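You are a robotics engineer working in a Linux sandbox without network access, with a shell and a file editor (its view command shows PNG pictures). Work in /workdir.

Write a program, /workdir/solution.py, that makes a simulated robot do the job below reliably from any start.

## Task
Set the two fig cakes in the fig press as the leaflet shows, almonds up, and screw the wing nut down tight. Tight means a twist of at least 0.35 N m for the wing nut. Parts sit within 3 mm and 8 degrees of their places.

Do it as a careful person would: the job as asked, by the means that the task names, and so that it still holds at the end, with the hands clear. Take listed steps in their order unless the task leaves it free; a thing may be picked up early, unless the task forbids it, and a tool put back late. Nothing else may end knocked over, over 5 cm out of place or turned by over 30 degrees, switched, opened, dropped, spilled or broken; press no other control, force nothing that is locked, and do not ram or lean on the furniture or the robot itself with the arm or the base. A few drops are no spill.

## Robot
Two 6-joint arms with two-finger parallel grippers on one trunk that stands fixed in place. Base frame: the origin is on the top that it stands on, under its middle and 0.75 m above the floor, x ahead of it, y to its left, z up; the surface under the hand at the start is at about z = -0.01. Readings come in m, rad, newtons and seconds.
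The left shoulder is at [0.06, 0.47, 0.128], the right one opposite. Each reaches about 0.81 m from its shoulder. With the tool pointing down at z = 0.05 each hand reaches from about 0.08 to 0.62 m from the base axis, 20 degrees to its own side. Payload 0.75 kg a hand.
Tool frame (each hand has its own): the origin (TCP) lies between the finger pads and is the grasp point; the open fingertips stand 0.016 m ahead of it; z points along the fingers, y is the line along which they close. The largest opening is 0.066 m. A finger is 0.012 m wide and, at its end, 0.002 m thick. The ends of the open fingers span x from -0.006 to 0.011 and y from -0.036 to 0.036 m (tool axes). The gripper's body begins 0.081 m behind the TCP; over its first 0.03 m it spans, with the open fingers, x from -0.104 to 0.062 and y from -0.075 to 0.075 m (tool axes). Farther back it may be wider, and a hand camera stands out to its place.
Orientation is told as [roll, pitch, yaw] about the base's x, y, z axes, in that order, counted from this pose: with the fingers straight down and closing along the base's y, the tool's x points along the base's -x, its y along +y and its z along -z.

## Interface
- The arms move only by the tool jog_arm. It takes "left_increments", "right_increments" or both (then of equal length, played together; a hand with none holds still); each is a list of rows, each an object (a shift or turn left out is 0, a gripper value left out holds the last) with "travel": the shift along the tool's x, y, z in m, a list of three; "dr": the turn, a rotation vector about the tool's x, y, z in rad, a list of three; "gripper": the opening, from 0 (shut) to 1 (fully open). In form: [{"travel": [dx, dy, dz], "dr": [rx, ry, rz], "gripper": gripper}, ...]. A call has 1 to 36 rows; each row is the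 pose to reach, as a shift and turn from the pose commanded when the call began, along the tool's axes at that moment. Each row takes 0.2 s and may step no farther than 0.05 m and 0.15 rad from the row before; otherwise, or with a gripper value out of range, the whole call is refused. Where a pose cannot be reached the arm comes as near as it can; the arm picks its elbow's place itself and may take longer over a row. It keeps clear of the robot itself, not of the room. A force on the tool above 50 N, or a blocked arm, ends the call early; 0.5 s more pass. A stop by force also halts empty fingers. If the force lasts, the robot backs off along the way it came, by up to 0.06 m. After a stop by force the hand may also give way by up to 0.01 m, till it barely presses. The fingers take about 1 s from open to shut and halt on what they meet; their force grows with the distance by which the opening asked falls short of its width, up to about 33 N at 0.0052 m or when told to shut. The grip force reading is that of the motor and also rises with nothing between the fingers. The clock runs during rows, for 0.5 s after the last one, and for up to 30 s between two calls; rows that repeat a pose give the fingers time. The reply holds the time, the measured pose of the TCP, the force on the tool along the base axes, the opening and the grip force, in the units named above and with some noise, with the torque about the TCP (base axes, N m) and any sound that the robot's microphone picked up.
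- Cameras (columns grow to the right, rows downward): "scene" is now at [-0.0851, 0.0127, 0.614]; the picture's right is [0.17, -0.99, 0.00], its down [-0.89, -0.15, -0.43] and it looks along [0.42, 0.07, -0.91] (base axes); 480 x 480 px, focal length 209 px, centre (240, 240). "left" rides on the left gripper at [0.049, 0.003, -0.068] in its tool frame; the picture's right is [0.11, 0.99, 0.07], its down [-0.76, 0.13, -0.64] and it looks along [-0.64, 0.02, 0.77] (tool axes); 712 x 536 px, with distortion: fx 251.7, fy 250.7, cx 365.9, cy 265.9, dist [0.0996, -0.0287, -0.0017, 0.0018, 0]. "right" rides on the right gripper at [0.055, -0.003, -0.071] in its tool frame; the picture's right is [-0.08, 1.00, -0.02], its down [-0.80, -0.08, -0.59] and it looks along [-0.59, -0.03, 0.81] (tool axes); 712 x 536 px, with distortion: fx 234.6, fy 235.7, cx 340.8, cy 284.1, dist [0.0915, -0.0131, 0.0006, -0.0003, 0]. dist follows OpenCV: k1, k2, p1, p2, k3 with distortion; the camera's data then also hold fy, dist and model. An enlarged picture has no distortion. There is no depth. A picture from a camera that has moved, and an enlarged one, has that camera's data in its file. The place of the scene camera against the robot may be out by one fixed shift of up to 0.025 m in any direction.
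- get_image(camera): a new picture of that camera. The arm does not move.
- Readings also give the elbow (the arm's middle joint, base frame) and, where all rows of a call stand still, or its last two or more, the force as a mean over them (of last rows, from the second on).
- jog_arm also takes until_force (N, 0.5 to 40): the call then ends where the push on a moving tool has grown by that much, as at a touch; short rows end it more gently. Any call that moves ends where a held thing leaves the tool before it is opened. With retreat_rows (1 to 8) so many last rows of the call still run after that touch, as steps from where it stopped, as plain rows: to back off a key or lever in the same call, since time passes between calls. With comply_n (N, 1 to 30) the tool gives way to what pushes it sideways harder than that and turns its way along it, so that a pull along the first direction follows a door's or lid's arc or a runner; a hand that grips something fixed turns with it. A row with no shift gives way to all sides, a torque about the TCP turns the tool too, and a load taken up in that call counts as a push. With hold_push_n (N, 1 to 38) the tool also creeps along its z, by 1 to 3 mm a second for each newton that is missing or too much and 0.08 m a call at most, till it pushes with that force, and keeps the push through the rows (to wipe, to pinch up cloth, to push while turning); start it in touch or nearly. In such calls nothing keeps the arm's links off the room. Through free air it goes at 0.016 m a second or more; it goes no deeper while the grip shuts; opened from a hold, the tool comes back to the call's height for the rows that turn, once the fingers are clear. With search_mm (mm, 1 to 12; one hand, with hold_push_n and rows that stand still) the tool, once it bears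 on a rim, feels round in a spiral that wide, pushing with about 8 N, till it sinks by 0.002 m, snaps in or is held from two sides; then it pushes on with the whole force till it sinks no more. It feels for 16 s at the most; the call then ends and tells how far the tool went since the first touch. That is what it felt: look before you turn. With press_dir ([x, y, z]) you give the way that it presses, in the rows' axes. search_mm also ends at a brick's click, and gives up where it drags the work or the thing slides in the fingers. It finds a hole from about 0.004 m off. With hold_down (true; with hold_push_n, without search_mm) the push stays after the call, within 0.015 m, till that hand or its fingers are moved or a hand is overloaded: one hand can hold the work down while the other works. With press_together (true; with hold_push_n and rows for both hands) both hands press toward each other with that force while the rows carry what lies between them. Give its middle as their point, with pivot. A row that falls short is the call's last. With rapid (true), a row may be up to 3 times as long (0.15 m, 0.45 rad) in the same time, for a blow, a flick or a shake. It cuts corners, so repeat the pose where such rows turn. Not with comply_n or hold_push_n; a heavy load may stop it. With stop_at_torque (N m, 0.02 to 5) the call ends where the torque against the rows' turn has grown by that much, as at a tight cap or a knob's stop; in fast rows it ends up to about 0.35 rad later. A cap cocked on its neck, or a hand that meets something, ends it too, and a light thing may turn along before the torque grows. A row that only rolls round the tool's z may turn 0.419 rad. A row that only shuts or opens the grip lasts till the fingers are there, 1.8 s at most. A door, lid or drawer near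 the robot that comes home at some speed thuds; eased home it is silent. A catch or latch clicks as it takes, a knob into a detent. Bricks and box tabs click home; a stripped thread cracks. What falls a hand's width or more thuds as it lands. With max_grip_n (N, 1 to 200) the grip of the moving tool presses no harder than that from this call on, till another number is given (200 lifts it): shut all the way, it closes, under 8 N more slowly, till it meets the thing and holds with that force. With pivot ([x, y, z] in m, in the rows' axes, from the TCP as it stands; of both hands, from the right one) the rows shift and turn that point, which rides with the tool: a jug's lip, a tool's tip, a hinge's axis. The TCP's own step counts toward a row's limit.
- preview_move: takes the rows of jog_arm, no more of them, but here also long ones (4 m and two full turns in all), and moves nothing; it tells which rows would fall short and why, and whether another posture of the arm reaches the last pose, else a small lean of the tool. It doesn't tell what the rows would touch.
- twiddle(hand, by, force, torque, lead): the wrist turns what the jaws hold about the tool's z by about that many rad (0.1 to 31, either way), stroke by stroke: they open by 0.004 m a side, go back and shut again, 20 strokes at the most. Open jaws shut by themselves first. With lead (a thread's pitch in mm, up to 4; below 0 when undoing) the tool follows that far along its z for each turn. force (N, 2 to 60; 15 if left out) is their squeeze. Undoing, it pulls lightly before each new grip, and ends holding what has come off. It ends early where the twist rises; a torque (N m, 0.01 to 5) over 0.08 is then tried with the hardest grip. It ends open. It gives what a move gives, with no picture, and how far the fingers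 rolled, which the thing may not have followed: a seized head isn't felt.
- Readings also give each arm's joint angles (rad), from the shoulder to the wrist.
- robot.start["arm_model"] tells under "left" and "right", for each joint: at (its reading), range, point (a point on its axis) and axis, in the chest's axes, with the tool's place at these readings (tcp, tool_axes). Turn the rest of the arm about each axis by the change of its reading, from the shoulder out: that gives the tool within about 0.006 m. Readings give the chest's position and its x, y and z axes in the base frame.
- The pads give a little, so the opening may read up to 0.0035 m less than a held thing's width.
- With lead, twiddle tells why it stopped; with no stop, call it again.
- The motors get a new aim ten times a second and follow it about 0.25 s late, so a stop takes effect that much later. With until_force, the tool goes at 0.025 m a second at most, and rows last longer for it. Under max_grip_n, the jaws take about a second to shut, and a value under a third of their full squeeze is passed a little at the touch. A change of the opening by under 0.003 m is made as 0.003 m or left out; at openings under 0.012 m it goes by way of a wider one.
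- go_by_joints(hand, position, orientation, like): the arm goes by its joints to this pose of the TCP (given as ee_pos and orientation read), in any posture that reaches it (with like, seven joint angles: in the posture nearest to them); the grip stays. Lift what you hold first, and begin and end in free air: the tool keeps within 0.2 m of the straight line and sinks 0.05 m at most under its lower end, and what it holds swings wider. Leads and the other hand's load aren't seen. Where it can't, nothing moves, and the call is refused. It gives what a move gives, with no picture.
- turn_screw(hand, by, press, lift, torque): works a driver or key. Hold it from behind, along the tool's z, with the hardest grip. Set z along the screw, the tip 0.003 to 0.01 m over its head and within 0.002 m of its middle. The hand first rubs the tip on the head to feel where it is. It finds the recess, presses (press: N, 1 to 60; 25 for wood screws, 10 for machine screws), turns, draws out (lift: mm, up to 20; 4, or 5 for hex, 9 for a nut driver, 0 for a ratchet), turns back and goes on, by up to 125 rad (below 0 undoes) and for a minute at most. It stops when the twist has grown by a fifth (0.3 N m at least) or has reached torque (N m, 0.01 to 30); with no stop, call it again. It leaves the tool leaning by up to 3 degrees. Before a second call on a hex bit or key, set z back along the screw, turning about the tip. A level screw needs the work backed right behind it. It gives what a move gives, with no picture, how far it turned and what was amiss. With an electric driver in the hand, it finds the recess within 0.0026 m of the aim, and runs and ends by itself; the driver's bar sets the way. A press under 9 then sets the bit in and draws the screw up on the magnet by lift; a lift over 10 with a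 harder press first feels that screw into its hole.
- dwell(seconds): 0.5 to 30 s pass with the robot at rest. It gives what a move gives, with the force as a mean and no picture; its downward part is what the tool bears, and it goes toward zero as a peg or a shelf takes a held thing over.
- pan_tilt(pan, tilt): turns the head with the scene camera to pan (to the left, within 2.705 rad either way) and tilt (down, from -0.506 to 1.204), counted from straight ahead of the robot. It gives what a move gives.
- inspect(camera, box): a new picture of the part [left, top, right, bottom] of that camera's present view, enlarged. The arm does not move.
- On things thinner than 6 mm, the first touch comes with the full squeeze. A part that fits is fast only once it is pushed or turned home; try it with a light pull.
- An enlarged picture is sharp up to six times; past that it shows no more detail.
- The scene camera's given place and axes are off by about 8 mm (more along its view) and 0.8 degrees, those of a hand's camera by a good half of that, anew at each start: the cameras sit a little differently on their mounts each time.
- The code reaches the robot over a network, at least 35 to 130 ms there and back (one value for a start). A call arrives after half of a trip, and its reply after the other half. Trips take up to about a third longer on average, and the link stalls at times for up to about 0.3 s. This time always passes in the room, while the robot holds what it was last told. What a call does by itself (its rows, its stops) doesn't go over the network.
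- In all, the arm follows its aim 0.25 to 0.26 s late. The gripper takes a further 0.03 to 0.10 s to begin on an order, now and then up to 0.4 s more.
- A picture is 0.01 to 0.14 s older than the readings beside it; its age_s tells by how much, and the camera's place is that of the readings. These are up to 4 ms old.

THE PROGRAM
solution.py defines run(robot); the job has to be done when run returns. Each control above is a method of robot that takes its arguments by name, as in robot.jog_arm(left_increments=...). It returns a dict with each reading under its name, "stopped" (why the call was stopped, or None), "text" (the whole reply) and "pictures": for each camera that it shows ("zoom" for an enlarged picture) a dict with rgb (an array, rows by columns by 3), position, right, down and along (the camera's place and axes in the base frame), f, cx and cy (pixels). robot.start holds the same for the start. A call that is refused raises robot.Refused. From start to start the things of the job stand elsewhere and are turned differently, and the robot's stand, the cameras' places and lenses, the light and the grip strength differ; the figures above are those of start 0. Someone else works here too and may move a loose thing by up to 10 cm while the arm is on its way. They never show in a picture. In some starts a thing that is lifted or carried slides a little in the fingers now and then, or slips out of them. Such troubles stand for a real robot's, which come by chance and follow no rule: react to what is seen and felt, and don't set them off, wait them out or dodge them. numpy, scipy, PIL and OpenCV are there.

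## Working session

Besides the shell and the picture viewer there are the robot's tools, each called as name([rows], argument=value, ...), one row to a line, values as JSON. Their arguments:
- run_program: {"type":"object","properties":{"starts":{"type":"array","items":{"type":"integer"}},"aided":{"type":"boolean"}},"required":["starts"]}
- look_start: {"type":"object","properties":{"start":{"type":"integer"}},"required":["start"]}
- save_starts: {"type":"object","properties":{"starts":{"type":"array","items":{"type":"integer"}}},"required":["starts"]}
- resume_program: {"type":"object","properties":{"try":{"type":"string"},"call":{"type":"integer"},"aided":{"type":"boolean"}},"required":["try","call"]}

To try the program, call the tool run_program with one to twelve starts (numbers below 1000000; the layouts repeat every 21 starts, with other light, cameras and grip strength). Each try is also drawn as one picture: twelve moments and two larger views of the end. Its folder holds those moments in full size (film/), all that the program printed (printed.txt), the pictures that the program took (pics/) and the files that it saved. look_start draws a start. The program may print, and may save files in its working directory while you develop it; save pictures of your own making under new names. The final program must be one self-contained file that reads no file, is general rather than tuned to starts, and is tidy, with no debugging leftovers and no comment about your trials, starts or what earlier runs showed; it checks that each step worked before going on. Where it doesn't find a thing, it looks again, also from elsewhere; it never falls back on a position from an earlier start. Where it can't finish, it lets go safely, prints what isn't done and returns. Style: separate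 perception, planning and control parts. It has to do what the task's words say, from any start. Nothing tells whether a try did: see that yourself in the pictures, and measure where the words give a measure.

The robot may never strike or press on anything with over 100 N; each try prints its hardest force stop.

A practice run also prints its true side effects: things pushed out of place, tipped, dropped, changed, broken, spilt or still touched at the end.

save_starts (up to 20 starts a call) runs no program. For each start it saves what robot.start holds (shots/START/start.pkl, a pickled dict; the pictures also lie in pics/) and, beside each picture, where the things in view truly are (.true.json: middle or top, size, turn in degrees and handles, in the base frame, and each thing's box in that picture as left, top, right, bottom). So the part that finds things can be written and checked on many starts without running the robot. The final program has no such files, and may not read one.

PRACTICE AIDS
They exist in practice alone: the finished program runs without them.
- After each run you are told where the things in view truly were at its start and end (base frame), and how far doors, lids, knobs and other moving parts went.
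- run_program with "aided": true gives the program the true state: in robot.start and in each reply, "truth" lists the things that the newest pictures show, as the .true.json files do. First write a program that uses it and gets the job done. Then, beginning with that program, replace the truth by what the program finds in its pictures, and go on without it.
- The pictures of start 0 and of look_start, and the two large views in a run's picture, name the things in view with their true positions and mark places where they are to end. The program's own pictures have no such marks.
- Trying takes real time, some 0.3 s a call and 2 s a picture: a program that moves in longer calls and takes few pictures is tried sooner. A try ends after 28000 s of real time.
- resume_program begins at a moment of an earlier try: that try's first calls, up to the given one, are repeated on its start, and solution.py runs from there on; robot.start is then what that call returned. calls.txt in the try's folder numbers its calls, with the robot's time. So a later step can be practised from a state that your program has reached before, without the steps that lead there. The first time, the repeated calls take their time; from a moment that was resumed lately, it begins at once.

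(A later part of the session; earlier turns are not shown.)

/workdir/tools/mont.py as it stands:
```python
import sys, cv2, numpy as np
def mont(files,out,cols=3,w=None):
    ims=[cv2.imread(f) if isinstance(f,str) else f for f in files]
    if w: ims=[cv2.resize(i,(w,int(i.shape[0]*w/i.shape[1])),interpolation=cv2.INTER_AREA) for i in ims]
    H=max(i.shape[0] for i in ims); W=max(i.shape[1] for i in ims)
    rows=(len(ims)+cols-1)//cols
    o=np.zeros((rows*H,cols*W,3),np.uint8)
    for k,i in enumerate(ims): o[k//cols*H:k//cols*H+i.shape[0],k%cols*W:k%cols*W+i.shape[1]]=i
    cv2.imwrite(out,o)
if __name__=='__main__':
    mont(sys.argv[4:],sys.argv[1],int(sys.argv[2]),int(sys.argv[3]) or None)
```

run_program(starts=[0,9,4], aided=true)

```text
start 0: the program ran to its end; ended at 266 s after 247 calls; force stops 0; side effects: none; picture: runs/006_start0/film.png
truly, at the start (base frame, m): press base middle [0.302, 0.119, 0.076], turned -84.0 degrees; steel mould middle [0.205, 0.388, 0.015], turned -125.0 degrees; fig cake middle [0.346, 0.408, 0.015], turned 51.0 degrees; wooden follower middle [0.328, -0.108, 0.014], turned -84.0 degrees; steel mould middle [0.107, 0.297, 0.015], turned -99.0 degrees; fig cake middle [0.321, 0.305, 0.015], turned -9.0 degrees; wooden follower middle [0.234, -0.223, 0.014], turned 12.0 degrees; press bar middle [0.491, -0.098, -0.001], turned -126.0 degrees; press spring middle [0.124, 0.021, 0.014], turned 63.0 degrees; brass washer middle [0.122, -0.06, 0.013], turned 80.0 degrees; wing nut middle [0.104, -0.13, 0.012], turned -176.0 degrees; peg board middle [0.122, -0.06, 0.003], turned -83.0 degrees; leaflet middle [0.527, 0.45, 0.133], turned -84.0 degrees; fig board middle [0.325, 0.373, -0.005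], turned -99.0 degrees
truly, at the end (base frame, m): press base middle [0.302, 0.119, 0.076], turned -84.0 degrees; steel mould middle [0.205, 0.388, 0.015], turned -125.0 degrees; fig cake middle [0.346, 0.408, 0.015], turned 51.0 degrees; wooden follower middle [0.328, -0.108, 0.014], turned -84.0 degrees; steel mould middle [0.107, 0.297, 0.015], turned -99.0 degrees; fig cake middle [0.321, 0.305, 0.015], turned -9.0 degrees; wooden follower middle [0.234, -0.223, 0.014], turned 12.0 degrees; press bar middle [0.491, -0.098, -0.001], turned -126.0 degrees; press spring middle [0.124, 0.021, 0.014], turned 63.0 degrees; brass washer middle [0.122, -0.06, 0.013], turned 80.0 degrees; wing nut middle [0.104, -0.13, 0.012], turned -176.0 degrees; fig board middle [0.325, 0.373, -0.005], turned -99.0 degrees; leaflet middle [0.527, 0.45, 0.133], turned -84.0 degrees
208.202570438385

start 9: the program ran to its end; ended at 250 s after 247 calls; force stops 0; side effects: none; picture: runs/006_start9/film.png
truly, at the start (base frame, m): press base middle [0.27, 0.064, 0.084], turned -103.0 degrees; steel mould middle [0.09, 0.328, 0.023], turned -64.0 degrees; fig cake middle [0.15, -0.287, 0.024], turned -132.0 degrees; wooden follower middle [0.341, -0.142, 0.022], turned -130.0 degrees; steel mould middle [0.272, 0.303, 0.023], turned -54.0 degrees; fig cake middle [0.22, -0.211, 0.024], turned 163.0 degrees; wooden follower middle [0.428, -0.201, 0.022], turned -25.0 degrees; press bar middle [0.467, -0.056, 0.008], turned -89.0 degrees; press spring middle [0.449, 0.233, 0.022], turned -59.0 degrees; brass washer middle [0.445, 0.315, 0.022], turned 66.0 degrees; wing nut middle [0.452, 0.368, 0.02], turned 158.0 degrees; peg board middle [0.445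, 0.315, 0.011], turned 82.0 degrees; fig board middle [0.185, -0.251, 0.004], turned 61.0 degrees; leaflet middle [0.666, 0.286, 0.128], turned -87.0 degrees
truly, at the end (base frame, m): press base middle [0.27, 0.064, 0.084], turned -103.0 degrees; steel mould middle [0.09, 0.328, 0.023], turned -64.0 degrees; fig cake middle [0.15, -0.287, 0.024], turned -132.0 degrees; wooden follower middle [0.341, -0.142, 0.022], turned -130.0 degrees; steel mould middle [0.272, 0.303, 0.023], turned -54.0 degrees; fig cake middle [0.22, -0.211, 0.024], turned 163.0 degrees; wooden follower middle [0.428, -0.201, 0.022], turned -25.0 degrees; press bar middle [0.467, -0.056, 0.008], turned -89.0 degrees; press spring middle [0.449, 0.233, 0.022], turned -59.0 degrees; brass washer middle [0.445, 0.315, 0.022], turned 66.0 degrees; wing nut middle [0.452, 0.368, 0.02], turned 158.0 degrees; fig board middle [0.185, -0.251, 0.004], turned 61.0 degrees; peg board middle [0.445, 0.315, 0.011], turned 82.0 degrees
200.64300632476807

start 4: the program ran to its end; ended at 267 s after 247 calls; force stops 0; side effects: none; picture: runs/006_start4/film.png
truly, at the start (base frame, m): press base middle [0.21, 0.048, 0.077], turned -106.0 degrees; steel mould middle [0.204, 0.374, 0.019], turned -50.0 degrees; fig cake middle [0.111, -0.198, 0.019], turned -155.0 degrees; wooden follower middle [0.31, -0.086, 0.018], turned -101.0 degrees; steel mould middle [0.212, -0.231, 0.019], turned -123.0 degrees; fig cake middle [0.075, -0.288, 0.019], turned 14.0 degrees; wooden follower middle [0.127, 0.267, 0.018], turned 10.0 degrees; press bar middle [0.444, -0.125, 0.004], turned -78.0 degrees; press spring middle [0.385, 0.364, 0.018], turned -121.0 degrees; brass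 washer middle [0.356, 0.315, 0.017], turned 91.0 degrees; wing nut middle [0.346, 0.263, 0.016], turned 50.0 degrees; peg board middle [0.356, 0.315, 0.007], turned -100.0 degrees; fig board middle [0.1, -0.228, 0.0], turned -97.0 degrees; leaflet middle [0.608, 0.321, 0.133], turned -91.0 degrees; stoneware crock middle [0.429, -0.37, 0.066], turned -83.0 degrees
truly, at the end (base frame, m): press base middle [0.21, 0.048, 0.077], turned -106.0 degrees; steel mould middle [0.204, 0.374, 0.019], turned -50.0 degrees; fig cake middle [0.111, -0.198, 0.019], turned -155.0 degrees; wooden follower middle [0.31, -0.086, 0.018], turned -101.0 degrees; steel mould middle [0.212, -0.231, 0.019], turned -123.0 degrees; fig cake middle [0.075, -0.288, 0.019], turned 14.0 degrees; wooden follower middle [0.127, 0.267, 0.018], turned 10.0 degrees; press bar middle [0.444, -0.125, 0.004], turned -78.0 degrees; press spring middle [0.385, 0.364, 0.018], turned -121.0 degrees; brass washer middle [0.356, 0.315, 0.017], turned 91.0 degrees; wing nut middle [0.346, 0.263, 0.016], turned 50.0 degrees; stoneware crock middle [0.429, -0.37, 0.066], turned -83.0 degrees; peg board middle [0.356, 0.315, 0.007], turned -100.0 degrees
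220.29940152168274
```

```bash
cd /workdir; ls runs; ls runs/*start9/pics | wc -l
```

```text
002_start1
003_start1
005_start0
006_start0
006_start4
006_start9
184
```

```bash
cd /workdir && ls runs/006_start9/pics/*.png | tr '\n' ' ' | sed 's#runs/006_start9/pics/##g'; f=($(ls runs/006_start9/pics/*left.png)); g=($(ls runs/006_start9/pics/*right.png)); python3 tools/mont.py pics/a.png 3 520 ${f[1]} ${f[2]} ${f[3]} ${f[5]} ${f[30]} ${g[2]} ${g[3]} ${g[5]} ${g[30]}; df -h /workdir | tail -1; du -sh runs
```

```text
000_left.png 000_right.png 000_scene.png 003_scene.png 004_zoom.png 005_zoom.png 006_zoom.png 007_zoom.png 008_zoom.png 009_zoom.png 010_zoom.png 011_zoom.png 012_zoom.png 013_zoom.png 014_zoom.png 015_zoom.png 018_left.png 022_left.png 026_left.png 029_left.png 033_left.png 036_left.png 040_left.png 044_left.png 047_left.png 051_left.png 054_left.png 058_left.png 061_left.png 065_left.png 068_left.png 072_left.png 076_left.png 079_left.png 083_left.png 087_left.png 090_left.png 094_left.png 097_left.png 101_left.png 105_left.png 108_left.png 113_left.png 116_left.png 120_left.png 123_left.png 127_left.png 130_left.png 133_left.png 137_left.png 140_left.png 144_left.png 147_left.png 150_left.png 155_right.png 159_right.png 162_right.png 165_right.png 169_right.png 172_right.png 175_right.png 179_right.png 182_right.png 186_right.png 189_right.png 192_right.png 196_right.png 199_right.png 202_right.png 206_right.png 209_right.png 212_right.png 216_right.png 219_right.png 222_right.png 226_right.png 229_right.png 232_right.png 235_right.png 239_right.png 243_right.png 246_right.png 249_right.png 253_right.png 256_right.png 259_right.png 262_right.png 265_right.png 269_right.png 272_right.png 275_right.png 278_right.png /dev/vda        252G  1.7G   80G   3% /
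162M	runs
```

View /workdir/pics/a.png

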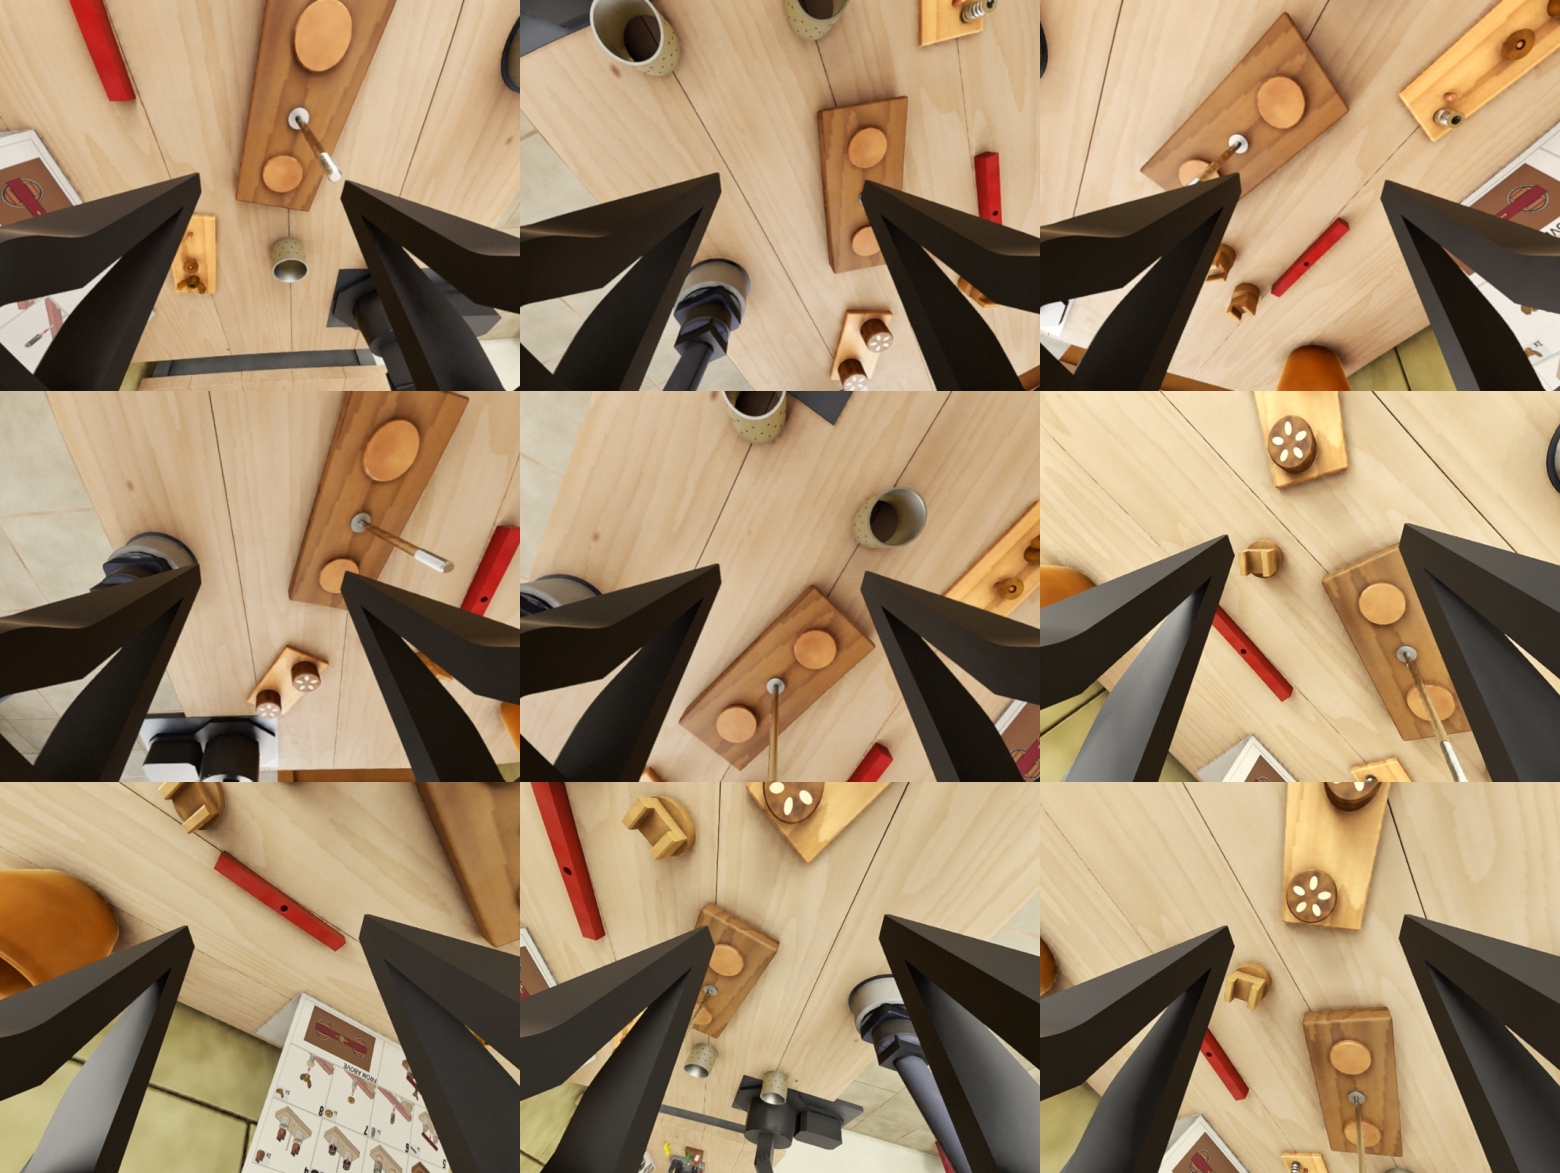

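```bash
cd /workdir && cat > tools/reg0.py <<'E'
import pickle,glob,sys,cv2,numpy as np
from scipy.spatial.transform import Rotation as Rot
from scipy.optimize import least_squares
np.set_printoptions(precision=2,suppress=True,linewidth=200)
class Cam:
    def __init__(s,d,img):
        s.p=np.array(d['position'],float); R=np.stack([d['right'],d['down'],d['along']],1); u,_,v=np.linalg.svd(R); s.R=u@v
        s.fx=d['f']; s.fy=d.get('fy',d['f']); s.cx=d['cx']; s.cy=d['cy']; s.k=np.array(d.get('dist',[0]*5),float); s.img=img
    def proj(s,X,R=None,p=None):
        R=s.R if R is None else R; p=s.p if p is None else p
        c=(X-p)@R; z=np.maximum(c[...,2],1e-3); x=c[...,0]/z; y=c[...,1]/z; r2=np.minimum(x*x+y*y,3.2); k=s.k
        g=1+k[0]*r2+k[1]*r2*r2
        xd=x*g+2*k[2]*x*y+k[3]*(r2+2*x*x); yd=y*g+k[2]*(r2+2*y*y)+2*k[3]*x*y
        return np.stack([s.cx+s.fx*xd-.5,s.cy+s.fy*yd-.5],-1),(c[...,2]>0.01)&(x*x+y*y<2.6)
RES=0.001; X0,Y0=-0.15,-0.6; NX,NY=900,1200
gx,gy=np.meshgrid(X0+RES*np.arange(NX),Y0+RES*np.arange(NY),indexing='ij')
def rect(c,z,R=None,p=None):
    G=np.stack([gx,gy,np.full_like(gx,z)],-1).astype(np.float32)
    uv,ok=c.proj(G,R,p); uv=uv.astype(np.float32); h,w=c.img.shape[:2]
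    ok&=(uv[...,0]>1)&(uv[...,0]<w-2)&(uv[...,1]>1)&(uv[...,1]<h-2)
    return cv2.remap(c.img,uv[...,0],uv[...,1],cv2.INTER_LINEAR),ok
def feat(im,ok):
    g=np.log(im.astype(np.float32).mean(-1)+10); m=ok.astype(np.float32)
    bl=lambda a,s: cv2.GaussianBlur(a*m,(0,0),s)/(cv2.GaussianBlur(m,(0,0),s)+1e-4)
    h=bl(g,0.9)-bl(g,4)
    return h/np.sqrt(bl(h*h,5)+0.003**2)*m
def load(run):
    log,truth,model=pickle.load(open(run+'/log.pkl','rb'))
    files={k:sorted(glob.glob(f'{run}/pics/*_{k}.png')) for k in('zoom','left','right')}
    files['left']=files['left'][1:]; files['right']=files['right'][1:]
    out=[]
    for h,n,r,c in log:
        f=files['zoom' if h=='scene' else h].pop(0); out.append((h,n,r,Cam(c,cv2.imread(f))))
    return out,truth,model
if __name__=='__main__':
    run=sys.argv[1]
    L,truth,model=load(run); z=truth[0]['foot_top_z'][0]
    M=np.zeros((NX,NY),np.float32); W=np.zeros_like(M); C=np.zeros((NX,NY,3),np.uint8)
    for h,n,r,c in L:
        if h=='scene':
            im,ok=rect(c,z); M+=feat(im,ok); W+=ok; C[ok]=im[ok]; sc=c
    M/=np.maximum(W,1)
    cv2.imwrite('pics/mos.png',np.clip(128+M*50,0,255).astype(np.uint8))
    res=[]
    for h,n,r,c in L:
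        if h=='scene': continue
        R,p=c.R,c.p
        for S,P in ((40,28),(6,20),(3,20)):
            im,ok=rect(c,z,R,p); ok&=cv2.erode((im.max(-1)>110).astype(np.uint8),np.ones((7,7)))>0
            ok&=np.hypot(gx-p[0],gy-p[1])<1.5*(p[2]-z)
            F=feat(im,ok); A=[];B=[]
            for i in range(P+S,NX-P-S,20):
                for j in range(P+S,NY-P-S,20):
                    if ok[i-P:i+P+1,j-P:j+P+1].mean()<0.9 or W[i,j]==0: continue
                    cc=cv2.matchTemplate(M[i-P-S:i+P+S+1,j-P-S:j+P+S+1],F[i-P:i+P+1,j-P:j+P+1],cv2.TM_CCOEFF_NORMED)
                    a,b=np.unravel_index(cc.argmax(),cc.shape)
                    if cc[a,b]<0.3 or min(a,b)==0 or max(a,b)==2*S: continue
                    da=0.5*(cc[a-1,b]-cc[a+1,b])/(cc[a-1,b]-2*cc[a,b]+cc[a+1,b]); db=0.5*(cc[a,b-1]-cc[a,b+1])/(cc[a,b-1]-2*cc[a,b]+cc[a,b+1])
                    A.append([gx[i,j],gy[i,j],z]); B.append([gx[i,j]+(a+da-S)*RES,gy[i,j]+(b+db-S)*RES,z])
            if len(A)<8: inl=[];break
            A=np.array(A);B=np.array(B); cc=(A-p)@R; xy=cc[:,:2]/cc[:,2:]
            H,m=cv2.findHomography(A[:,:2]*1000,B[:,:2]*1000,cv2.RANSAC,2.5 if S>10 else 1.0,maxIters=5000); inl=m[:,0]>0
            def f(v):
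                cc=(B[inl]-p-v[:3])@(Rot.from_rotvec(v[3:]).as_matrix()@R); return ((cc[:,:2]/cc[:,2:]-xy[inl])*240).ravel()
            o=least_squares(f,np.zeros(6),loss='soft_l1',f_scale=0.5); p=p+o.x[:3]; R=Rot.from_rotvec(o.x[3:]).as_matrix()@R
        if len(inl)==0: print(h,'fail'); continue
        print(h,n,len(A),inl.sum(),'rms %.2f'%o.fun.std(),(p-c.p)*1000,np.degrees(Rot.from_matrix(R@c.R.T).as_rotvec()),np.array(r[h+'_joint angles']))
        res.append(dict(h=h,n=n,r=r,R0=c.R,p0=c.p,R=R,p=p,xy=xy[inl],B=B[inl],frac=inl.mean()))
    pickle.dump((res,sc.p,sc.R,model),open(run+'/reg.pkl','wb'))
E
time python3 tools/reg0.py runs/006_start9
```

```text
left None 191 155 rms 0.45 [-10.36  21.65 -16.41] [1.87 1.18 0.85] [1.03 0.47 0.   0.96 0.   1.73 2.5 ]
left None 328 246 rms 0.38 [ -8.21   8.09 -13.6 ] [0.96 0.27 0.8 ] [ 1.38 -0.11  0.    1.73 -0.22  1.61 -0.62]
left None 222 159 rms 0.64 [-11.2    8.25 -12.74] [0.99 0.32 0.99] [ 0.92  0.26  0.    1.27 -0.    1.63 -0.08]
left None 277 216 rms 0.48 [-11.08   5.27 -14.01] [0.94 0.56 1.03] [ 1.12 -0.14  0.    1.8  -0.39  1.8  -0.97]
left None 240 184 rms 0.32 [ -6.49  10.06 -13.53] [1.12 0.24 0.82] [ 1.33  0.19  0.    1.34 -0.01  1.64 -0.36]
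left None 228 191 rms 0.47 [ -4.28   4.96 -12.35] [1.58 0.26 0.58] [ 0.96 -0.17  0.    1.82  0.09  1.94  0.35]
left None 252 224 rms 0.42 [-20.25  10.14 -12.61] [0.64 1.17 0.78] [ 0.73 -0.04  0.    1.63 -0.    1.56 -2.45]
left None 354 299 rms 0.52 [ -7.11   6.22 -13.02] [ 1.23 -0.01  0.68] [ 1.09 -0.09  0.    1.68 -0.    1.89  0.01]
left None 218 159 rms 0.43 [ -8.59  10.45 -12.03] [1.2  0.86 0.62] [ 0.8   0.3   0.    1.15 -0.    1.7   0.46]
left None 165 140 rms 0.36 [ -7.21  11.45 -13.07] [1.43 1.31 0.49] [ 0.64 -0.38  0.    1.94  0.19  1.78  1.84]
left None 286 244 rms 0.46 [ -3.86   3.04 -10.57] [1.27 0.45 0.89] [ 0.88 -0.57  0.    2.08  0.    1.66  0.35]
left None 248 170 rms 0.58 [ -5.11   9.39 -12.42] [1.29 1.18 0.57] [0.71 0.07 0.   1.48 0.25 1.6  0.63]
left None 230 182 rms 0.48 [ -8.94  16.81 -14.43] [1.6  1.14 1.03] [ 1.28 -0.13  0.    1.72 -0.    1.57 -2.66]
left None 218 157 rms 0.36 [ -8.06  11.65 -14.33] [0.87 0.26 0.85] [ 1.29  0.3   0.    1.17 -0.13  1.59 -0.36]
left None 245 199 rms 0.32 [ -7.04   4.44 -11.9 ] [0.85 0.38 0.62] [ 1.25 -0.51  0.    2.01 -0.01  1.66 -0.53]
left None 234 208 rms 0.37 [ -8.8   13.76 -13.96] [1.51 1.19 1.16] [ 1.29 -0.41  0.    2.01 -0.17  1.55 -2.61]
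left None 207 126 rms 0.44 [ -8.59   7.47 -10.04] [1.26 0.82 0.7 ] [ 0.77  0.08  0.    1.5  -0.    1.58  0.35]
left None 220 166 rms 0.35 [ -7.06   8.34 -13.26] [1.15 0.22 0.81] [ 1.27  0.06  0.    1.49 -0.01  1.56 -0.25]
left None 192 166 rms 0.37 [-10.6   15.67 -12.69] [1.32 0.66 1.  ] [ 1.35 -0.32  0.    1.94  0.    1.54 -2.39]
left None 261 207 rms 0.36 [ -5.97   5.25 -11.77] [ 1.1  -0.02  0.8 ] [ 1.25 -0.37  0.    1.97 -0.1   1.67 -0.04]
left None 225 162 rms 0.48 [-10.47  10.63 -14.45] [0.85 0.15 0.86] [ 1.08  0.33  0.    1.11 -0.01  1.72 -0.21]
left None 201 151 rms 0.41 [-12.33   5.3  -12.12] [0.36 0.55 0.95] [ 0.86 -0.23  0.    1.87 -0.1   1.72 -0.95]
left None 268 193 rms 0.32 [ -2.24  10.31 -13.46] [1.62 0.11 0.9 ] [ 1.33  0.25  0.    1.22 -0.    1.7   0.41]
left None 174 136 rms 0.35 [ -7.31   7.86 -11.31] [0.94 0.39 0.84] [ 1.04 -0.1   0.    1.77  0.18  1.42 -0.16]
left None 227 164 rms 0.44 [ -5.3   17.29 -13.75] [1.73 0.77 0.72] [1.03 0.25 0.   1.28 0.   1.62 1.5 ]
left None 209 182 rms 0.30 [ -2.89   9.21 -12.75] [1.4  0.24 0.46] [ 1.12 -0.03  0.    1.7   0.32  1.7   0.4 ]
left hyst 253 204 rms 0.47 [ -7.63   7.68 -12.16] [ 1.25 -0.08  0.77] [ 1.09  0.02  0.    1.69 -0.    1.75 -0.  ]
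left hyst 256 178 rms 0.27 [ -6.53   7.15 -12.55] [1.42 0.13 0.84] [ 1.09  0.04  0.    1.67 -0.    1.75 -0.  ]
left hyst 249 201 rms 0.34 [ -7.15   7.06 -12.26] [1.39 0.05 0.8 ] [ 1.09  0.04  0.    1.67 -0.    1.75 -0.  ]
left hyst 253 209 rms 0.49 [ -7.67   8.3  -11.9 ] [ 1.16 -0.12  0.78] [1.1  0.04 0.   1.68 0.   1.75 0.  ]
left hyst 252 186 rms 0.31 [ -6.36   6.86 -12.35] [1.44 0.18 0.83] [ 1.09  0.03  0.    1.69 -0.    1.75 -0.  ]
left hyst 229 190 rms 0.40 [ -7.31   7.3  -12.25] [ 1.3  -0.01  0.84] [ 1.09  0.04  0.    1.67 -0.    1.75 -0.  ]
left hyst 251 202 rms 0.44 [ -7.88   7.64 -12.19] [ 1.22 -0.11  0.77] [ 1.09  0.04  0.    1.68  0.    1.75 -0.01]
left hyst 256 210 rms 0.45 [ -7.79   7.45 -12.2 ] [ 1.29 -0.06  0.75] [ 1.1   0.04  0.    1.68 -0.    1.75 -0.01]
left hyst 244 198 rms 0.36 [ -7.08   7.33 -12.3 ] [1.39 0.03 0.81] [ 1.09  0.04  0.    1.67 -0.    1.76 -0.01]
left hyst 242 206 rms 0.45 [ -7.63   7.04 -12.13] [ 1.27 -0.04  0.77] [ 1.09  0.02  0.    1.68 -0.    1.75 -0.01]
left hyst 249 200 rms 0.49 [ -7.87   7.72 -11.96] [ 1.21 -0.09  0.81] [ 1.09  0.02  0.    1.68 -0.    1.75 -0.01]
left hyst 263 214 rms 0.46 [ -7.77   7.63 -12.17] [ 1.23 -0.09  0.71] [ 1.09  0.02  0.    1.68 -0.    1.75 -0.01]
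right None 158 134 rms 0.37 [-16.52  41.23 -17.19] [-2.96 -5.62  6.33] [ 0.82 -0.18  0.    1.8   0.    1.52 -1.91]
right None 299 251 rms 0.45 [-14.45  27.11 -30.17] [-0.81 -3.95  4.82] [1.07 0.49 0.   0.95 0.07 2.17 0.28]
right None 221 185 rms 0.55 [-13.    31.86 -25.53] [-2.92 -4.32  4.38] [0.83 0.57 0.   0.72 0.   1.88 0.23]
right None 140 113 rms 0.39 [ -7.93  31.21 -29.15] [-2.02 -5.66  6.15] [ 0.79 -0.03  0.    1.71  0.28  1.52 -0.14]
right None 131 92 rms 0.32 [ -5.04  37.27 -21.07] [-1.16 -5.82  6.25] [ 1.19 -0.1   0.    1.75 -0.    1.52 -0.64]
right None 89 45 rms 0.42 [  1.08  31.46 -22.51] [-0.02 -3.83  5.94] [ 1.26 -0.12  0.    1.72  0.12  1.85 -0.23]
right None 178 154 rms 0.33 [ -6.75  29.27 -24.07] [-2.46 -4.7   6.03] [0.93 0.23 0.   1.35 0.   1.58 0.29]
right None 247 203 rms 0.57 [ -6.76  31.21 -29.7 ] [-2.78 -4.44  5.92] [ 0.64 -0.21  0.    1.83  0.18  1.75  0.07]
right None 89 60 rms 0.30 [ -1.64  30.71 -26.34] [-1.07 -5.13  5.59] [1.26 0.2  0.   1.32 0.   1.65 0.34]
right None 164 132 rms 0.58 [-21.99  42.   -18.67] [-3.74 -4.5   5.47] [ 0.84  0.54  0.    0.81 -0.23  1.85 -1.5 ]
right None 243 214 rms 0.35 [  0.77  32.95 -24.52] [-3.29 -4.56  6.09] [ 0.72 -0.38  0.    1.94  0.    1.61 -0.12]
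right None 148 110 rms 0.39 [ -2.69  32.9  -22.82] [-2.88 -5.48  6.85] [ 0.86 -0.14  0.    1.8  -0.1   1.37 -0.26]
right None 209 167 rms 0.36 [  1.19  33.41 -23.28] [-3.24 -4.68  6.47] [ 0.73 -0.39  0.    2.01 -0.    1.54 -0.21]
right None 50 21 rms 0.64 [28.61 29.88 -8.77] [-2.09  1.88  4.84] [ 1.18  0.27  0.    1.23  0.32  1.68 -0.69]
right None 190 151 rms 0.39 [ -2.3   32.55 -24.94] [-2.94 -4.92  6.59] [ 0.78 -0.19  0.    1.84  0.    1.51 -0.16]
right None 165 126 rms 0.45 [ -0.86  40.11 -21.64] [-3.06 -5.44  5.67] [ 0.72 -0.52  0.    2.04  0.18  1.59 -1.01]
right None 155 125 rms 0.45 [ -5.26  29.97 -24.69] [-2.17 -5.08  6.17] [0.98 0.14 0.   1.46 0.   1.57 0.18]
right None 133 108 rms 0.37 [ -1.27  36.97 -22.09] [-2.87 -5.84  6.44] [ 0.83 -0.27  0.    1.89  0.02  1.33 -0.61]
right None 115 106 rms 0.22 [-10.35  33.48 -19.78] [-0.27 -5.35  6.1 ] [ 1.24 -0.52  0.    2.12  0.    1.55 -2.59]
right None 139 111 rms 0.31 [ -1.8   36.18 -22.68] [-3.02 -5.45  6.47] [ 0.76 -0.27  0.    1.9   0.04  1.39 -0.63]
right None 49 24 rms 0.57 [ -8.79  53.62 -31.44] [-5.9  -7.06  3.84] [1.3  0.07 0.   1.55 0.   1.54 0.62]
right None 223 167 rms 0.48 [-15.43  36.24 -17.17] [-1.61 -4.75  7.  ] [ 1.33  0.18  0.    1.49 -0.42  1.7  -1.47]
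right None 163 142 rms 0.42 [ -3.82  25.06 -25.09] [-1.37 -4.84  6.28] [ 1.14  0.17  0.    1.45 -0.    1.57  0.76]
right None 71 28 rms 0.23 [-9.93 48.46 11.68] [-5.32 -3.15  3.77] [ 1.21  0.33  0.    1.19 -0.22  1.49 -0.3 ]
right None 226 204 rms 0.37 [ -5.42  31.89 -26.31] [-2.61 -5.17  6.07] [ 0.88  0.01  0.    1.57 -0.    1.58  0.  ]
right None 125 58 rms 0.72 [  2.87  36.32 -23.02] [-2.08 -3.5   4.46] [1.29 0.02 0.   1.52 0.07 1.8  0.67]
right hyst 155 132 rms 0.46 [ -4.48  30.23 -26.53] [-1.13 -4.46  6.67] [ 1.09  0.03  0.    1.68  0.    1.76 -0.01]
right hyst 181 163 rms 0.43 [ -4.24  29.43 -26.46] [-1.   -4.4   6.76] [ 1.09  0.05  0.    1.67  0.    1.75 -0.01]
right hyst 189 149 rms 0.41 [ -3.88  29.53 -26.22] [-1.04 -4.33  6.75] [ 1.1   0.04  0.    1.67  0.    1.75 -0.  ]
right hyst 54 29 rms 0.52 [ -1.97  42.26 -37.96] [-5.07 -5.15  4.18] [ 1.09  0.04  0.    1.68 -0.    1.75 -0.01]
right hyst 64 44 rms 0.36 [ -4.44  29.74 -25.33] [-1.18 -4.51  6.61] [ 1.09  0.03  0.    1.69 -0.    1.75 -0.01]
right hyst 195 166 rms 0.46 [ -4.03  29.45 -26.07] [-1.05 -4.37  6.69] [ 1.09  0.04  0.    1.67 -0.    1.75 -0.01]
right hyst 149 113 rms 0.37 [ -4.08  29.99 -26.13] [-1.06 -4.38  6.68] [ 1.1   0.04  0.    1.67 -0.01  1.75 -0.  ]
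right hyst 189 157 rms 0.46 [ -3.65  29.78 -26.51] [-1.05 -4.32  6.73] [ 1.09  0.04  0.    1.68  0.    1.75 -0.01]
right hyst 185 129 rms 0.43 [ -4.31  29.79 -26.8 ] [-1.07 -4.45  6.74] [ 1.09  0.04  0.    1.68 -0.    1.75 -0.01]
right hyst 57 19 rms 0.42 [13.36 40.31  1.83] [-4.88  0.96  4.13] [ 1.09  0.02  0.    1.69 -0.    1.75 -0.01]
right hyst 113 88 rms 0.38 [ -4.12  29.78 -26.11] [-1.1  -4.45  6.67] [ 1.09  0.02  0.    1.68 -0.    1.75  0.  ]
right hyst 82 36 rms 0.66 [ -0.79  32.1  -19.  ] [-2.21 -3.26  5.86] [ 1.09  0.02  0.    1.68 -0.    1.75 -0.01]
real	0m57.806s
user	0m54.786s
sys	0m3.842s
```

View /workdir/pics/mos.png

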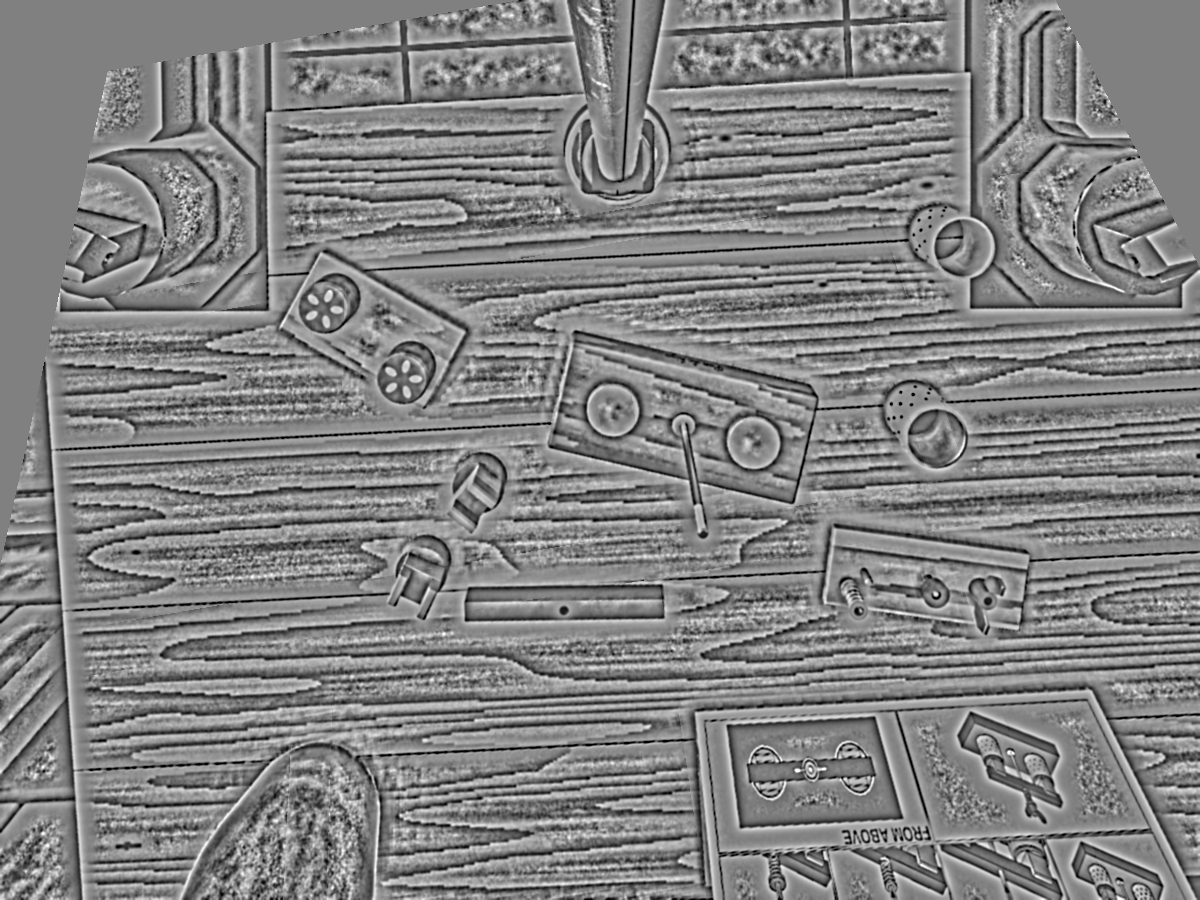

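```bash
cd /workdir && (python3 tools/reg0.py runs/006_start0 > /tmp/r0.txt &  python3 tools/reg0.py runs/006_start4 >/tmp/r4.txt; wait); awk 'NR%9==1' /tmp/r0.txt; awk 'NR%9==1' /tmp/r4.txt; cat > tools/cal0.py <<'E'
import pickle,sys,numpy as np
from scipy.spatial.transform import Rotation as Rot
from scipy.optimize import least_squares
np.set_printoptions(precision=2,suppress=True,linewidth=200)
R0=np.diag([-1.,1,-1]); J=[0,1,3,4,5,6]
def RR(o): return Rot.from_euler('xyz',o).as_matrix()@R0
def ex(v):
    t=np.linalg.norm(v)
    if t<1e-12: return np.eye(3)
    k=v/t; K=np.array([[0,-k[2],k[1]],[k[2],0,-k[0]],[-k[1],k[0],0]]); return np.eye(3)+np.sin(t)*K+(1-np.cos(t))*K@K
def fk(m,q):
    R=np.eye(3); t=np.zeros(3); P=[];A=[]
    for k,j in enumerate(J):
        a=np.array(m['axis'][j]); a=a/np.linalg.norm(a); p=np.array(m['point'][j]); Rj=ex(a*(q[k]-m['at'][j]))
        P.append(R@p+t);A.append(R@a)
        t=t+R@(p-Rj@p); R=R@Rj
    return R@np.array(m['tool_axes']).T, R@m['tcp']+t+[0,0,0.128], np.array(P)+[0,0,.128],np.array(A)
res,sp,sR,model=pickle.load(open(sys.argv[1]+'/reg.pkl','rb'))
res=[r for r in res if r['frac']>0.62 and len(r['B'])>80 and r['n'] is None]
e=[]
for r in res:
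    h=r['h']; r['q']=np.array(r['r'][h+'_joint angles'])[J]
    R,p,P,A=fk(model[h],r['q']); r['Rt']=RR(r['r'][h+'_orientation']); r['pt']=np.array(r['r'][h+'_ee_pos'])
    e.append(np.r_[(p-r['pt'])*1000,Rot.from_matrix(R@r['Rt'].T).as_rotvec()*1000])
    def f(q):
        R,p,_,_=fk(model[h],q); return np.r_[p-r['pt'],0.1*Rot.from_matrix(R@r['Rt'].T).as_rotvec()]
    r['q']=least_squares(f,r['q']).x
    R,p,P,A=fk(model[h],r['q'])
    r['Rc']=R.T@r['R0']; r['pc']=R.T@(r['p0']-p)
    ms=[(0.9,(P[1]+P[2])/2,1),(0.9,(P[2]+P[4])/2,2),(0.9,P[4]+(p-P[4])*0.4,5)]
    r['tau']=np.array([sum(m*np.cross(c-P[k],[0,0,-9.8])@A[k] for m,c,l in ms if l>=k) for k in range(6)])
    sel=np.random.default_rng(0).permutation(len(r['B']))[:50]; r['ray']=(r['B'][sel]-sp)@sR; r['xy']=r['xy'][sel]
print('fk vs read',np.abs(e).max(0))
z=res[0]['B'][0,2]
def pose(r,a,use):
    h=r['h']; q=r['q']+a[:6]*use[0]+a[12:18]*r['tau']*use[1]+a[18:24]*(r['q']-[1,0,1.5,0,1.6,0])*use[2]
    R,p,_,_=fk(model[h],q)
    return R@ex(a[9:12])@r['Rc'], p+R@(r['pc']+a[6:9])
for use in ((0,0,0),(1,0,0),(1,1,0),(1,1,1)):
    def F(v,split=False):
        Rs=ex(v[3:6])@sR; ps=sp+v[:3]; out=[]
        for r in res:
            a=v[6:30] if r['h']=='left' else v[30:]
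            d=r['ray']@Rs.T; X=ps+d*((z-ps[2])/d[:,2:]); R,p=pose(r,a,use); c=(X-p)@R
            if split:
                def g(w):
                    c=(X-p-w[:3])@(ex(w[3:])@R); return ((c[:,:2]/c[:,2:]-r['xy'])*240).ravel()
                w=least_squares(g,np.zeros(6),loss='soft_l1',f_scale=.3).x; out.append(np.r_[w[:3]*1000,np.degrees(w[3:])])
            else: out.append(((c[:,:2]/c[:,2:]-r['xy'])*240).ravel())
        return np.array(out) if split else np.r_[np.concatenate(out),v*20]
    o=least_squares(F,np.zeros(54),loss='soft_l1',x_scale=0.01,max_nfev=30); v=o.x
    print(use,'rms',o.fun.std().round(2),'scene',v[:3]*1000,np.degrees(v[3:6]),'pose resid',F(v,True).std(0))
    for a in (v[6:30],v[30:]): print('   off',np.degrees(a[:6]),'cam',a[6:9]*1000,np.degrees(a[9:12]),'comp',np.degrees(a[12:18]),'gain',a[18:]*100)
E
for s in 9 0 4; do python3 tools/cal0.py runs/006_start$s; done
```

```text
left None 218 179 rms 0.34 [ -8.25 -15.1    7.17] [ 0.33 -1.84  2.77] [1.03 0.47 0.   0.97 0.   1.72 2.51]
left None 111 89 rms 0.34 [-12.84  -7.01   5.5 ] [ 1.52 -1.72  2.59] [ 0.65 -0.38  0.    1.94  0.19  1.78  1.85]
left None 153 138 rms 0.26 [-7.18 -8.14  9.92] [-0.57 -1.67  2.46] [ 1.35 -0.32  0.    1.94 -0.    1.54 -2.39]
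left hyst 234 179 rms 0.31 [-16.66  -3.99   7.35] [ 0.31 -2.84  2.02] [ 1.09  0.04  0.    1.67  0.    1.75 -0.01]
left hyst 234 189 rms 0.34 [-16.49  -3.65   7.51] [ 0.24 -2.82  1.99] [ 1.1   0.02  0.    1.68 -0.    1.75 -0.01]
right None 326 227 rms 0.46 [ -7.83 -16.15   6.8 ] [-0.37  0.18  0.08] [ 0.64 -0.21  0.    1.83  0.18  1.75  0.07]
right None 303 180 rms 0.52 [ -8.95 -11.62   6.71] [-0.3   0.29 -0.15] [0.98 0.14 0.   1.46 0.   1.57 0.18]
right None 395 250 rms 0.33 [-11.84 -14.31   8.08] [-0.13  0.27 -0.08] [1.28 0.02 0.   1.52 0.07 1.8  0.67]
right hyst 403 253 rms 0.40 [ -8.37 -14.55   6.55] [-0.23 -0.01  0.01] [ 1.09  0.04  0.    1.67 -0.    1.76 -0.01]
left None 142 137 rms 0.27 [-2.25 -0.13 -3.34] [ 0.12  2.22 -1.41] [1.03 0.47 0.   0.98 0.   1.72 2.51]
left None 102 78 rms 0.43 [-6.85 -5.19 -3.96] [-1.36  2.01 -1.29] [ 0.65 -0.38  0.    1.94  0.19  1.78  1.85]
left None 138 130 rms 0.21 [-5.35  2.32 -7.63] [ 1.01  2.18 -1.13] [ 1.35 -0.32  0.    1.94 -0.01  1.53 -2.38]
left hyst 227 196 rms 0.37 [-12.13  -1.79  -2.24] [-0.19  2.82 -0.67] [ 1.09  0.04  0.    1.67  0.    1.75 -0.01]
left hyst 231 197 rms 0.40 [-12.17  -1.38  -2.41] [-0.2   2.82 -0.63] [ 1.1   0.03  0.    1.68 -0.    1.75 -0.01]
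right None 309 236 rms 0.52 [-9.24 -9.47 -8.39] [-2.07 -2.91  2.36] [ 0.64 -0.21  0.    1.83  0.18  1.75  0.07]
right None 254 212 rms 0.30 [-7.48 -5.2  -5.27] [-1.65 -3.47  2.41] [0.97 0.14 0.   1.46 0.01 1.57 0.17]
right None 298 256 rms 0.30 [-8.54 -6.91 -8.16] [-0.2  -3.78  2.19] [1.29 0.02 0.   1.52 0.07 1.8  0.67]
right hyst 186 130 rms 0.27 [-6.2  -5.15 -5.14] [-0.97 -3.27  2.7 ] [ 1.09  0.04  0.    1.67 -0.    1.76 -0.01]
fk vs read [0.65 0.55 0.65 2.85 2.11 2.83]
(0, 0, 0) rms 5.66 scene [-17.34 -24.52   0.43] [ 1.08 -1.35 -1.85] pose resid [ 8.71 11.36  4.6   2.58  1.99  0.7 ]
   off [ 0. -0.  0. -0. -0. -0.] cam [-11.58   0.58   1.91] [-0.17  1.33  0.88] comp [-0. -0. -0.  0. -0.  0.] gain [-0. -0. -0.  0.  0.  0.]
   off [ 0. -0. -0. -0. -0.  0.] cam [ 7.59  8.29 21.35] [ 4.61 -1.63 -3.85] comp [0. 0. 0. 0. 0. 0.] gain [0. 0. 0. 0. 0. 0.]
(1, 0, 0) rms 0.53 scene [ -6.28 -13.85  21.45] [-0.43 -0.46  0.12] pose resid [0.78 1.48 0.66 0.25 0.13 0.08]
   off [-0.48  0.15  0.1   0.29  0.96  1.69] cam [-3.95 -0.01  0.9 ] [-0.46 -0.32  1.06] comp [ 0. -0. -0. -0.  0. -0.] gain [ 0.  0. -0.  0. -0.  0.]
   off [ 2.4   0.4  -0.1  -5.38 -1.62 -1.2 ] cam [-4.69 -1.62 10.  ] [ 0.46  0.29 -2.56] comp [0. 0. 0. 0. 0. 0.] gain [0. 0. 0. 0. 0. 0.]
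(1, 1, 0) rms 0.48 scene [ -6.46 -15.67  22.19] [-0.35 -0.48  0.15] pose resid [1.04 1.19 0.67 0.21 0.17 0.07]
   off [-0.52  0.74 -1.1   0.29  0.67  1.4 ] cam [-3.2  -0.44 -1.84] [-0.48 -0.44  0.77] comp [-0.   -0.05  0.32 -0.63 -1.07  0.02] gain [-0. -0. -0.  0. -0. -0.]
   off [ 2.33  0.15 -0.92 -5.46 -1.97 -1.39] cam [-4.68 -1.89  8.41] [ 0.4   0.27 -2.42] comp [-0.    0.02  0.32 -0.38 -0.7  -0.01] gain [0. 0. 0. 0. 0. 0.]
(1, 1, 1) rms 0.46 scene [ -6.03 -16.03  22.15] [-0.31 -0.47  0.18] pose resid [0.89 1.11 0.63 0.19 0.15 0.07]
   off [-0.53 -0.39  0.13  0.26  0.79  0.77] cam [-3.47 -0.82 -1.4 ] [-0.46 -0.4   0.15] comp [ 0.    0.16 -0.01 -0.41 -0.52  0.1 ] gain [-0.05 -1.62  0.39  0.08  0.12 -0.04]
   off [ 2.34 -0.22  0.08 -5.48 -2.01 -1.35] cam [-4.9  -2.04  8.48] [ 0.37  0.29 -2.46] comp [-0.    0.1   0.06  2.13 -0.74 -0.02] gain [-0.26 -1.17 -0.23  2.88 -0.4  -0.05]
fk vs read [0.71 0.69 0.56 1.78 2.08 1.91]
(0, 0, 0) rms 2.97 scene [11.71  8.59 -9.16] [-0.21  0.18  0.46] pose resid [4.31 3.47 2.18 0.55 0.98 0.2 ]
   off [-0. -0. -0.  0. -0.  0.] cam [ 6.17 -6.68 -3.6 ] [-1.22 -0.61 -3.06] comp [-0.  0.  0.  0.  0. -0.] gain [ 0.  0.  0. -0. -0.  0.]
   off [ 0. -0.  0.  0.  0. -0.] cam [ 0.09 -1.73 -1.77] [ 0.12  0.44 -0.49] comp [0. 0. 0. 0. 0. 0.] gain [0. 0. 0. 0. 0. 0.]
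(1, 0, 0) rms 0.32 scene [ 13.54   8.45 -14.48] [ 0.26 -0.5  -0.6 ] pose resid [0.46 0.6  0.31 0.1  0.08 0.03]
   off [ 0.64  0.03  0.31 -2.05 -1.28  1.82] cam [ 3.74 -0.85 -5.57] [-0.14  0.09 -0.75] comp [-0. -0. -0.  0.  0. -0.] gain [-0. -0. -0. -0.  0.  0.]
   off [-0.03  0.18 -0.38  0.04 -0.09  0.21] cam [ 2.64 -1.88  0.52] [0.05 0.19 0.51] comp [0. 0. 0. 0. 0. 0.] gain [0. 0. 0. 0. 0. 0.]
(1, 1, 0) rms 0.31 scene [ 13.4    7.96 -14.25] [ 0.29 -0.5  -0.6 ] pose resid [0.43 0.58 0.31 0.1  0.08 0.03]
   off [ 0.64  0.26 -0.21 -2.06 -1.32  1.66] cam [ 4.12 -1.15 -6.27] [-0.16  0.03 -0.92] comp [-0.   -0.02  0.12 -0.14 -0.38 -0.  ] gain [-0. -0. -0. -0. -0.  0.]
   off [-0.05  0.31 -0.02  0.05 -0.06  0.24] cam [ 2.95 -1.81  0.42] [0.07 0.14 0.46] comp [ 0.   -0.02 -0.1  -0.02  0.05 -0.02] gain [0. 0. 0. 0. 0. 0.]
(1, 1, 1) rms 0.3 scene [ 13.4    8.05 -14.21] [ 0.28 -0.5  -0.61] pose resid [0.42 0.56 0.3  0.1  0.07 0.03]
   off [ 0.65 -0.65  0.53 -2.05 -1.31  1.6 ] cam [ 4.16 -1.24 -6.21] [-0.16  0.02 -0.99] comp [ 0.    0.16 -0.07  0.52 -0.31  0.  ] gain [-0.04 -2.08 -0.04  0.8  -0.07  0.  ]
   off [-0.06  0.63 -0.44  0.05 -0.01  0.18] cam [ 2.93 -1.74  0.63] [0.07 0.15 0.53] comp [-0.   -0.08 -0.    0.95  0.02 -0.01] gain [-0.    0.95  0.14  1.09  0.03  0.02]
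fk vs read [0.56 0.57 0.57 2.13 2.05 2.64]
(0, 0, 0) rms 5.74 scene [  9.52  -5.06 -11.41] [ 1.44 -0.37 -1.7 ] pose resid [7.61 7.22 3.93 1.85 1.8  0.57]
   off [-0.  0.  0.  0. -0. -0.] cam [-3.95  1.1   5.25] [1.47 1.08 2.94] comp [ 0.  0. -0.  0.  0.  0.] gain [ 0. -0.  0. -0.  0. -0.]
   off [0. 0. 0. 0. 0. 0.] cam [ 9.38  3.58 14.02] [ 2.77 -1.39 -0.02] comp [0. 0. 0. 0. 0. 0.] gain [0. 0. 0. 0. 0. 0.]
(1, 0, 0) rms 0.34 scene [12.74  1.43  6.16] [0.06 0.52 0.49] pose resid [0.48 0.46 0.45 0.08 0.09 0.04]
   off [-1.16 -0.19  0.08  1.97  1.49 -0.85] cam [ 0.77 -4.45  5.26] [ 0.12 -0.2   1.  ] comp [-0. -0. -0. -0.  0. -0.] gain [ 0.  0. -0.  0. -0.  0.]
   off [ 1.66  0.19 -0.16 -3.81 -0.43 -0.53] cam [ 1.1  -4.77  4.49] [-0.26 -0.31 -0.63] comp [0. 0. 0. 0. 0. 0.] gain [0. 0. 0. 0. 0. 0.]
(1, 1, 0) rms 0.32 scene [12.62  1.31  6.22] [0.08 0.51 0.49] pose resid [0.49 0.49 0.44 0.08 0.09 0.04]
   off [-1.17 -0.08 -0.1   1.97  1.47 -0.78] cam [ 1.04 -4.4   4.86] [ 0.11 -0.25  1.07] comp [ 0.   -0.01  0.05 -0.07 -0.23 -0.01] gain [ 0.  0.  0. -0.  0. -0.]
   off [ 1.65  0.38 -0.86 -3.79 -0.26 -0.46] cam [ 1.24 -4.73  5.14] [-0.23 -0.33 -0.72] comp [ 0.   -0.02  0.12  0.09  0.07  0.01] gain [0. 0. 0. 0. 0. 0.]
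(1, 1, 1) rms 0.32 scene [12.55  1.28  6.22] [0.07 0.5  0.49] pose resid [0.51 0.5  0.43 0.08 0.09 0.04]
   off [-1.17 -0.96  0.61  1.97  1.51 -0.92] cam [ 1.05 -4.59  5.05] [ 0.1  -0.25  0.93] comp [ 0.    0.16 -0.15  0.82 -0.31 -0.01] gain [ 0.   -2.17 -0.11  1.04 -0.31  0.  ]
   off [ 1.65  1.45 -1.86 -3.79 -0.19 -0.46] cam [ 1.28 -4.67  5.49] [-0.22 -0.33 -0.71] comp [-0.   -0.23  0.36 -0.72 -0.39  0.02] gain [ 0.07  2.19 -0.1  -1.04 -0.44  0.03]
```

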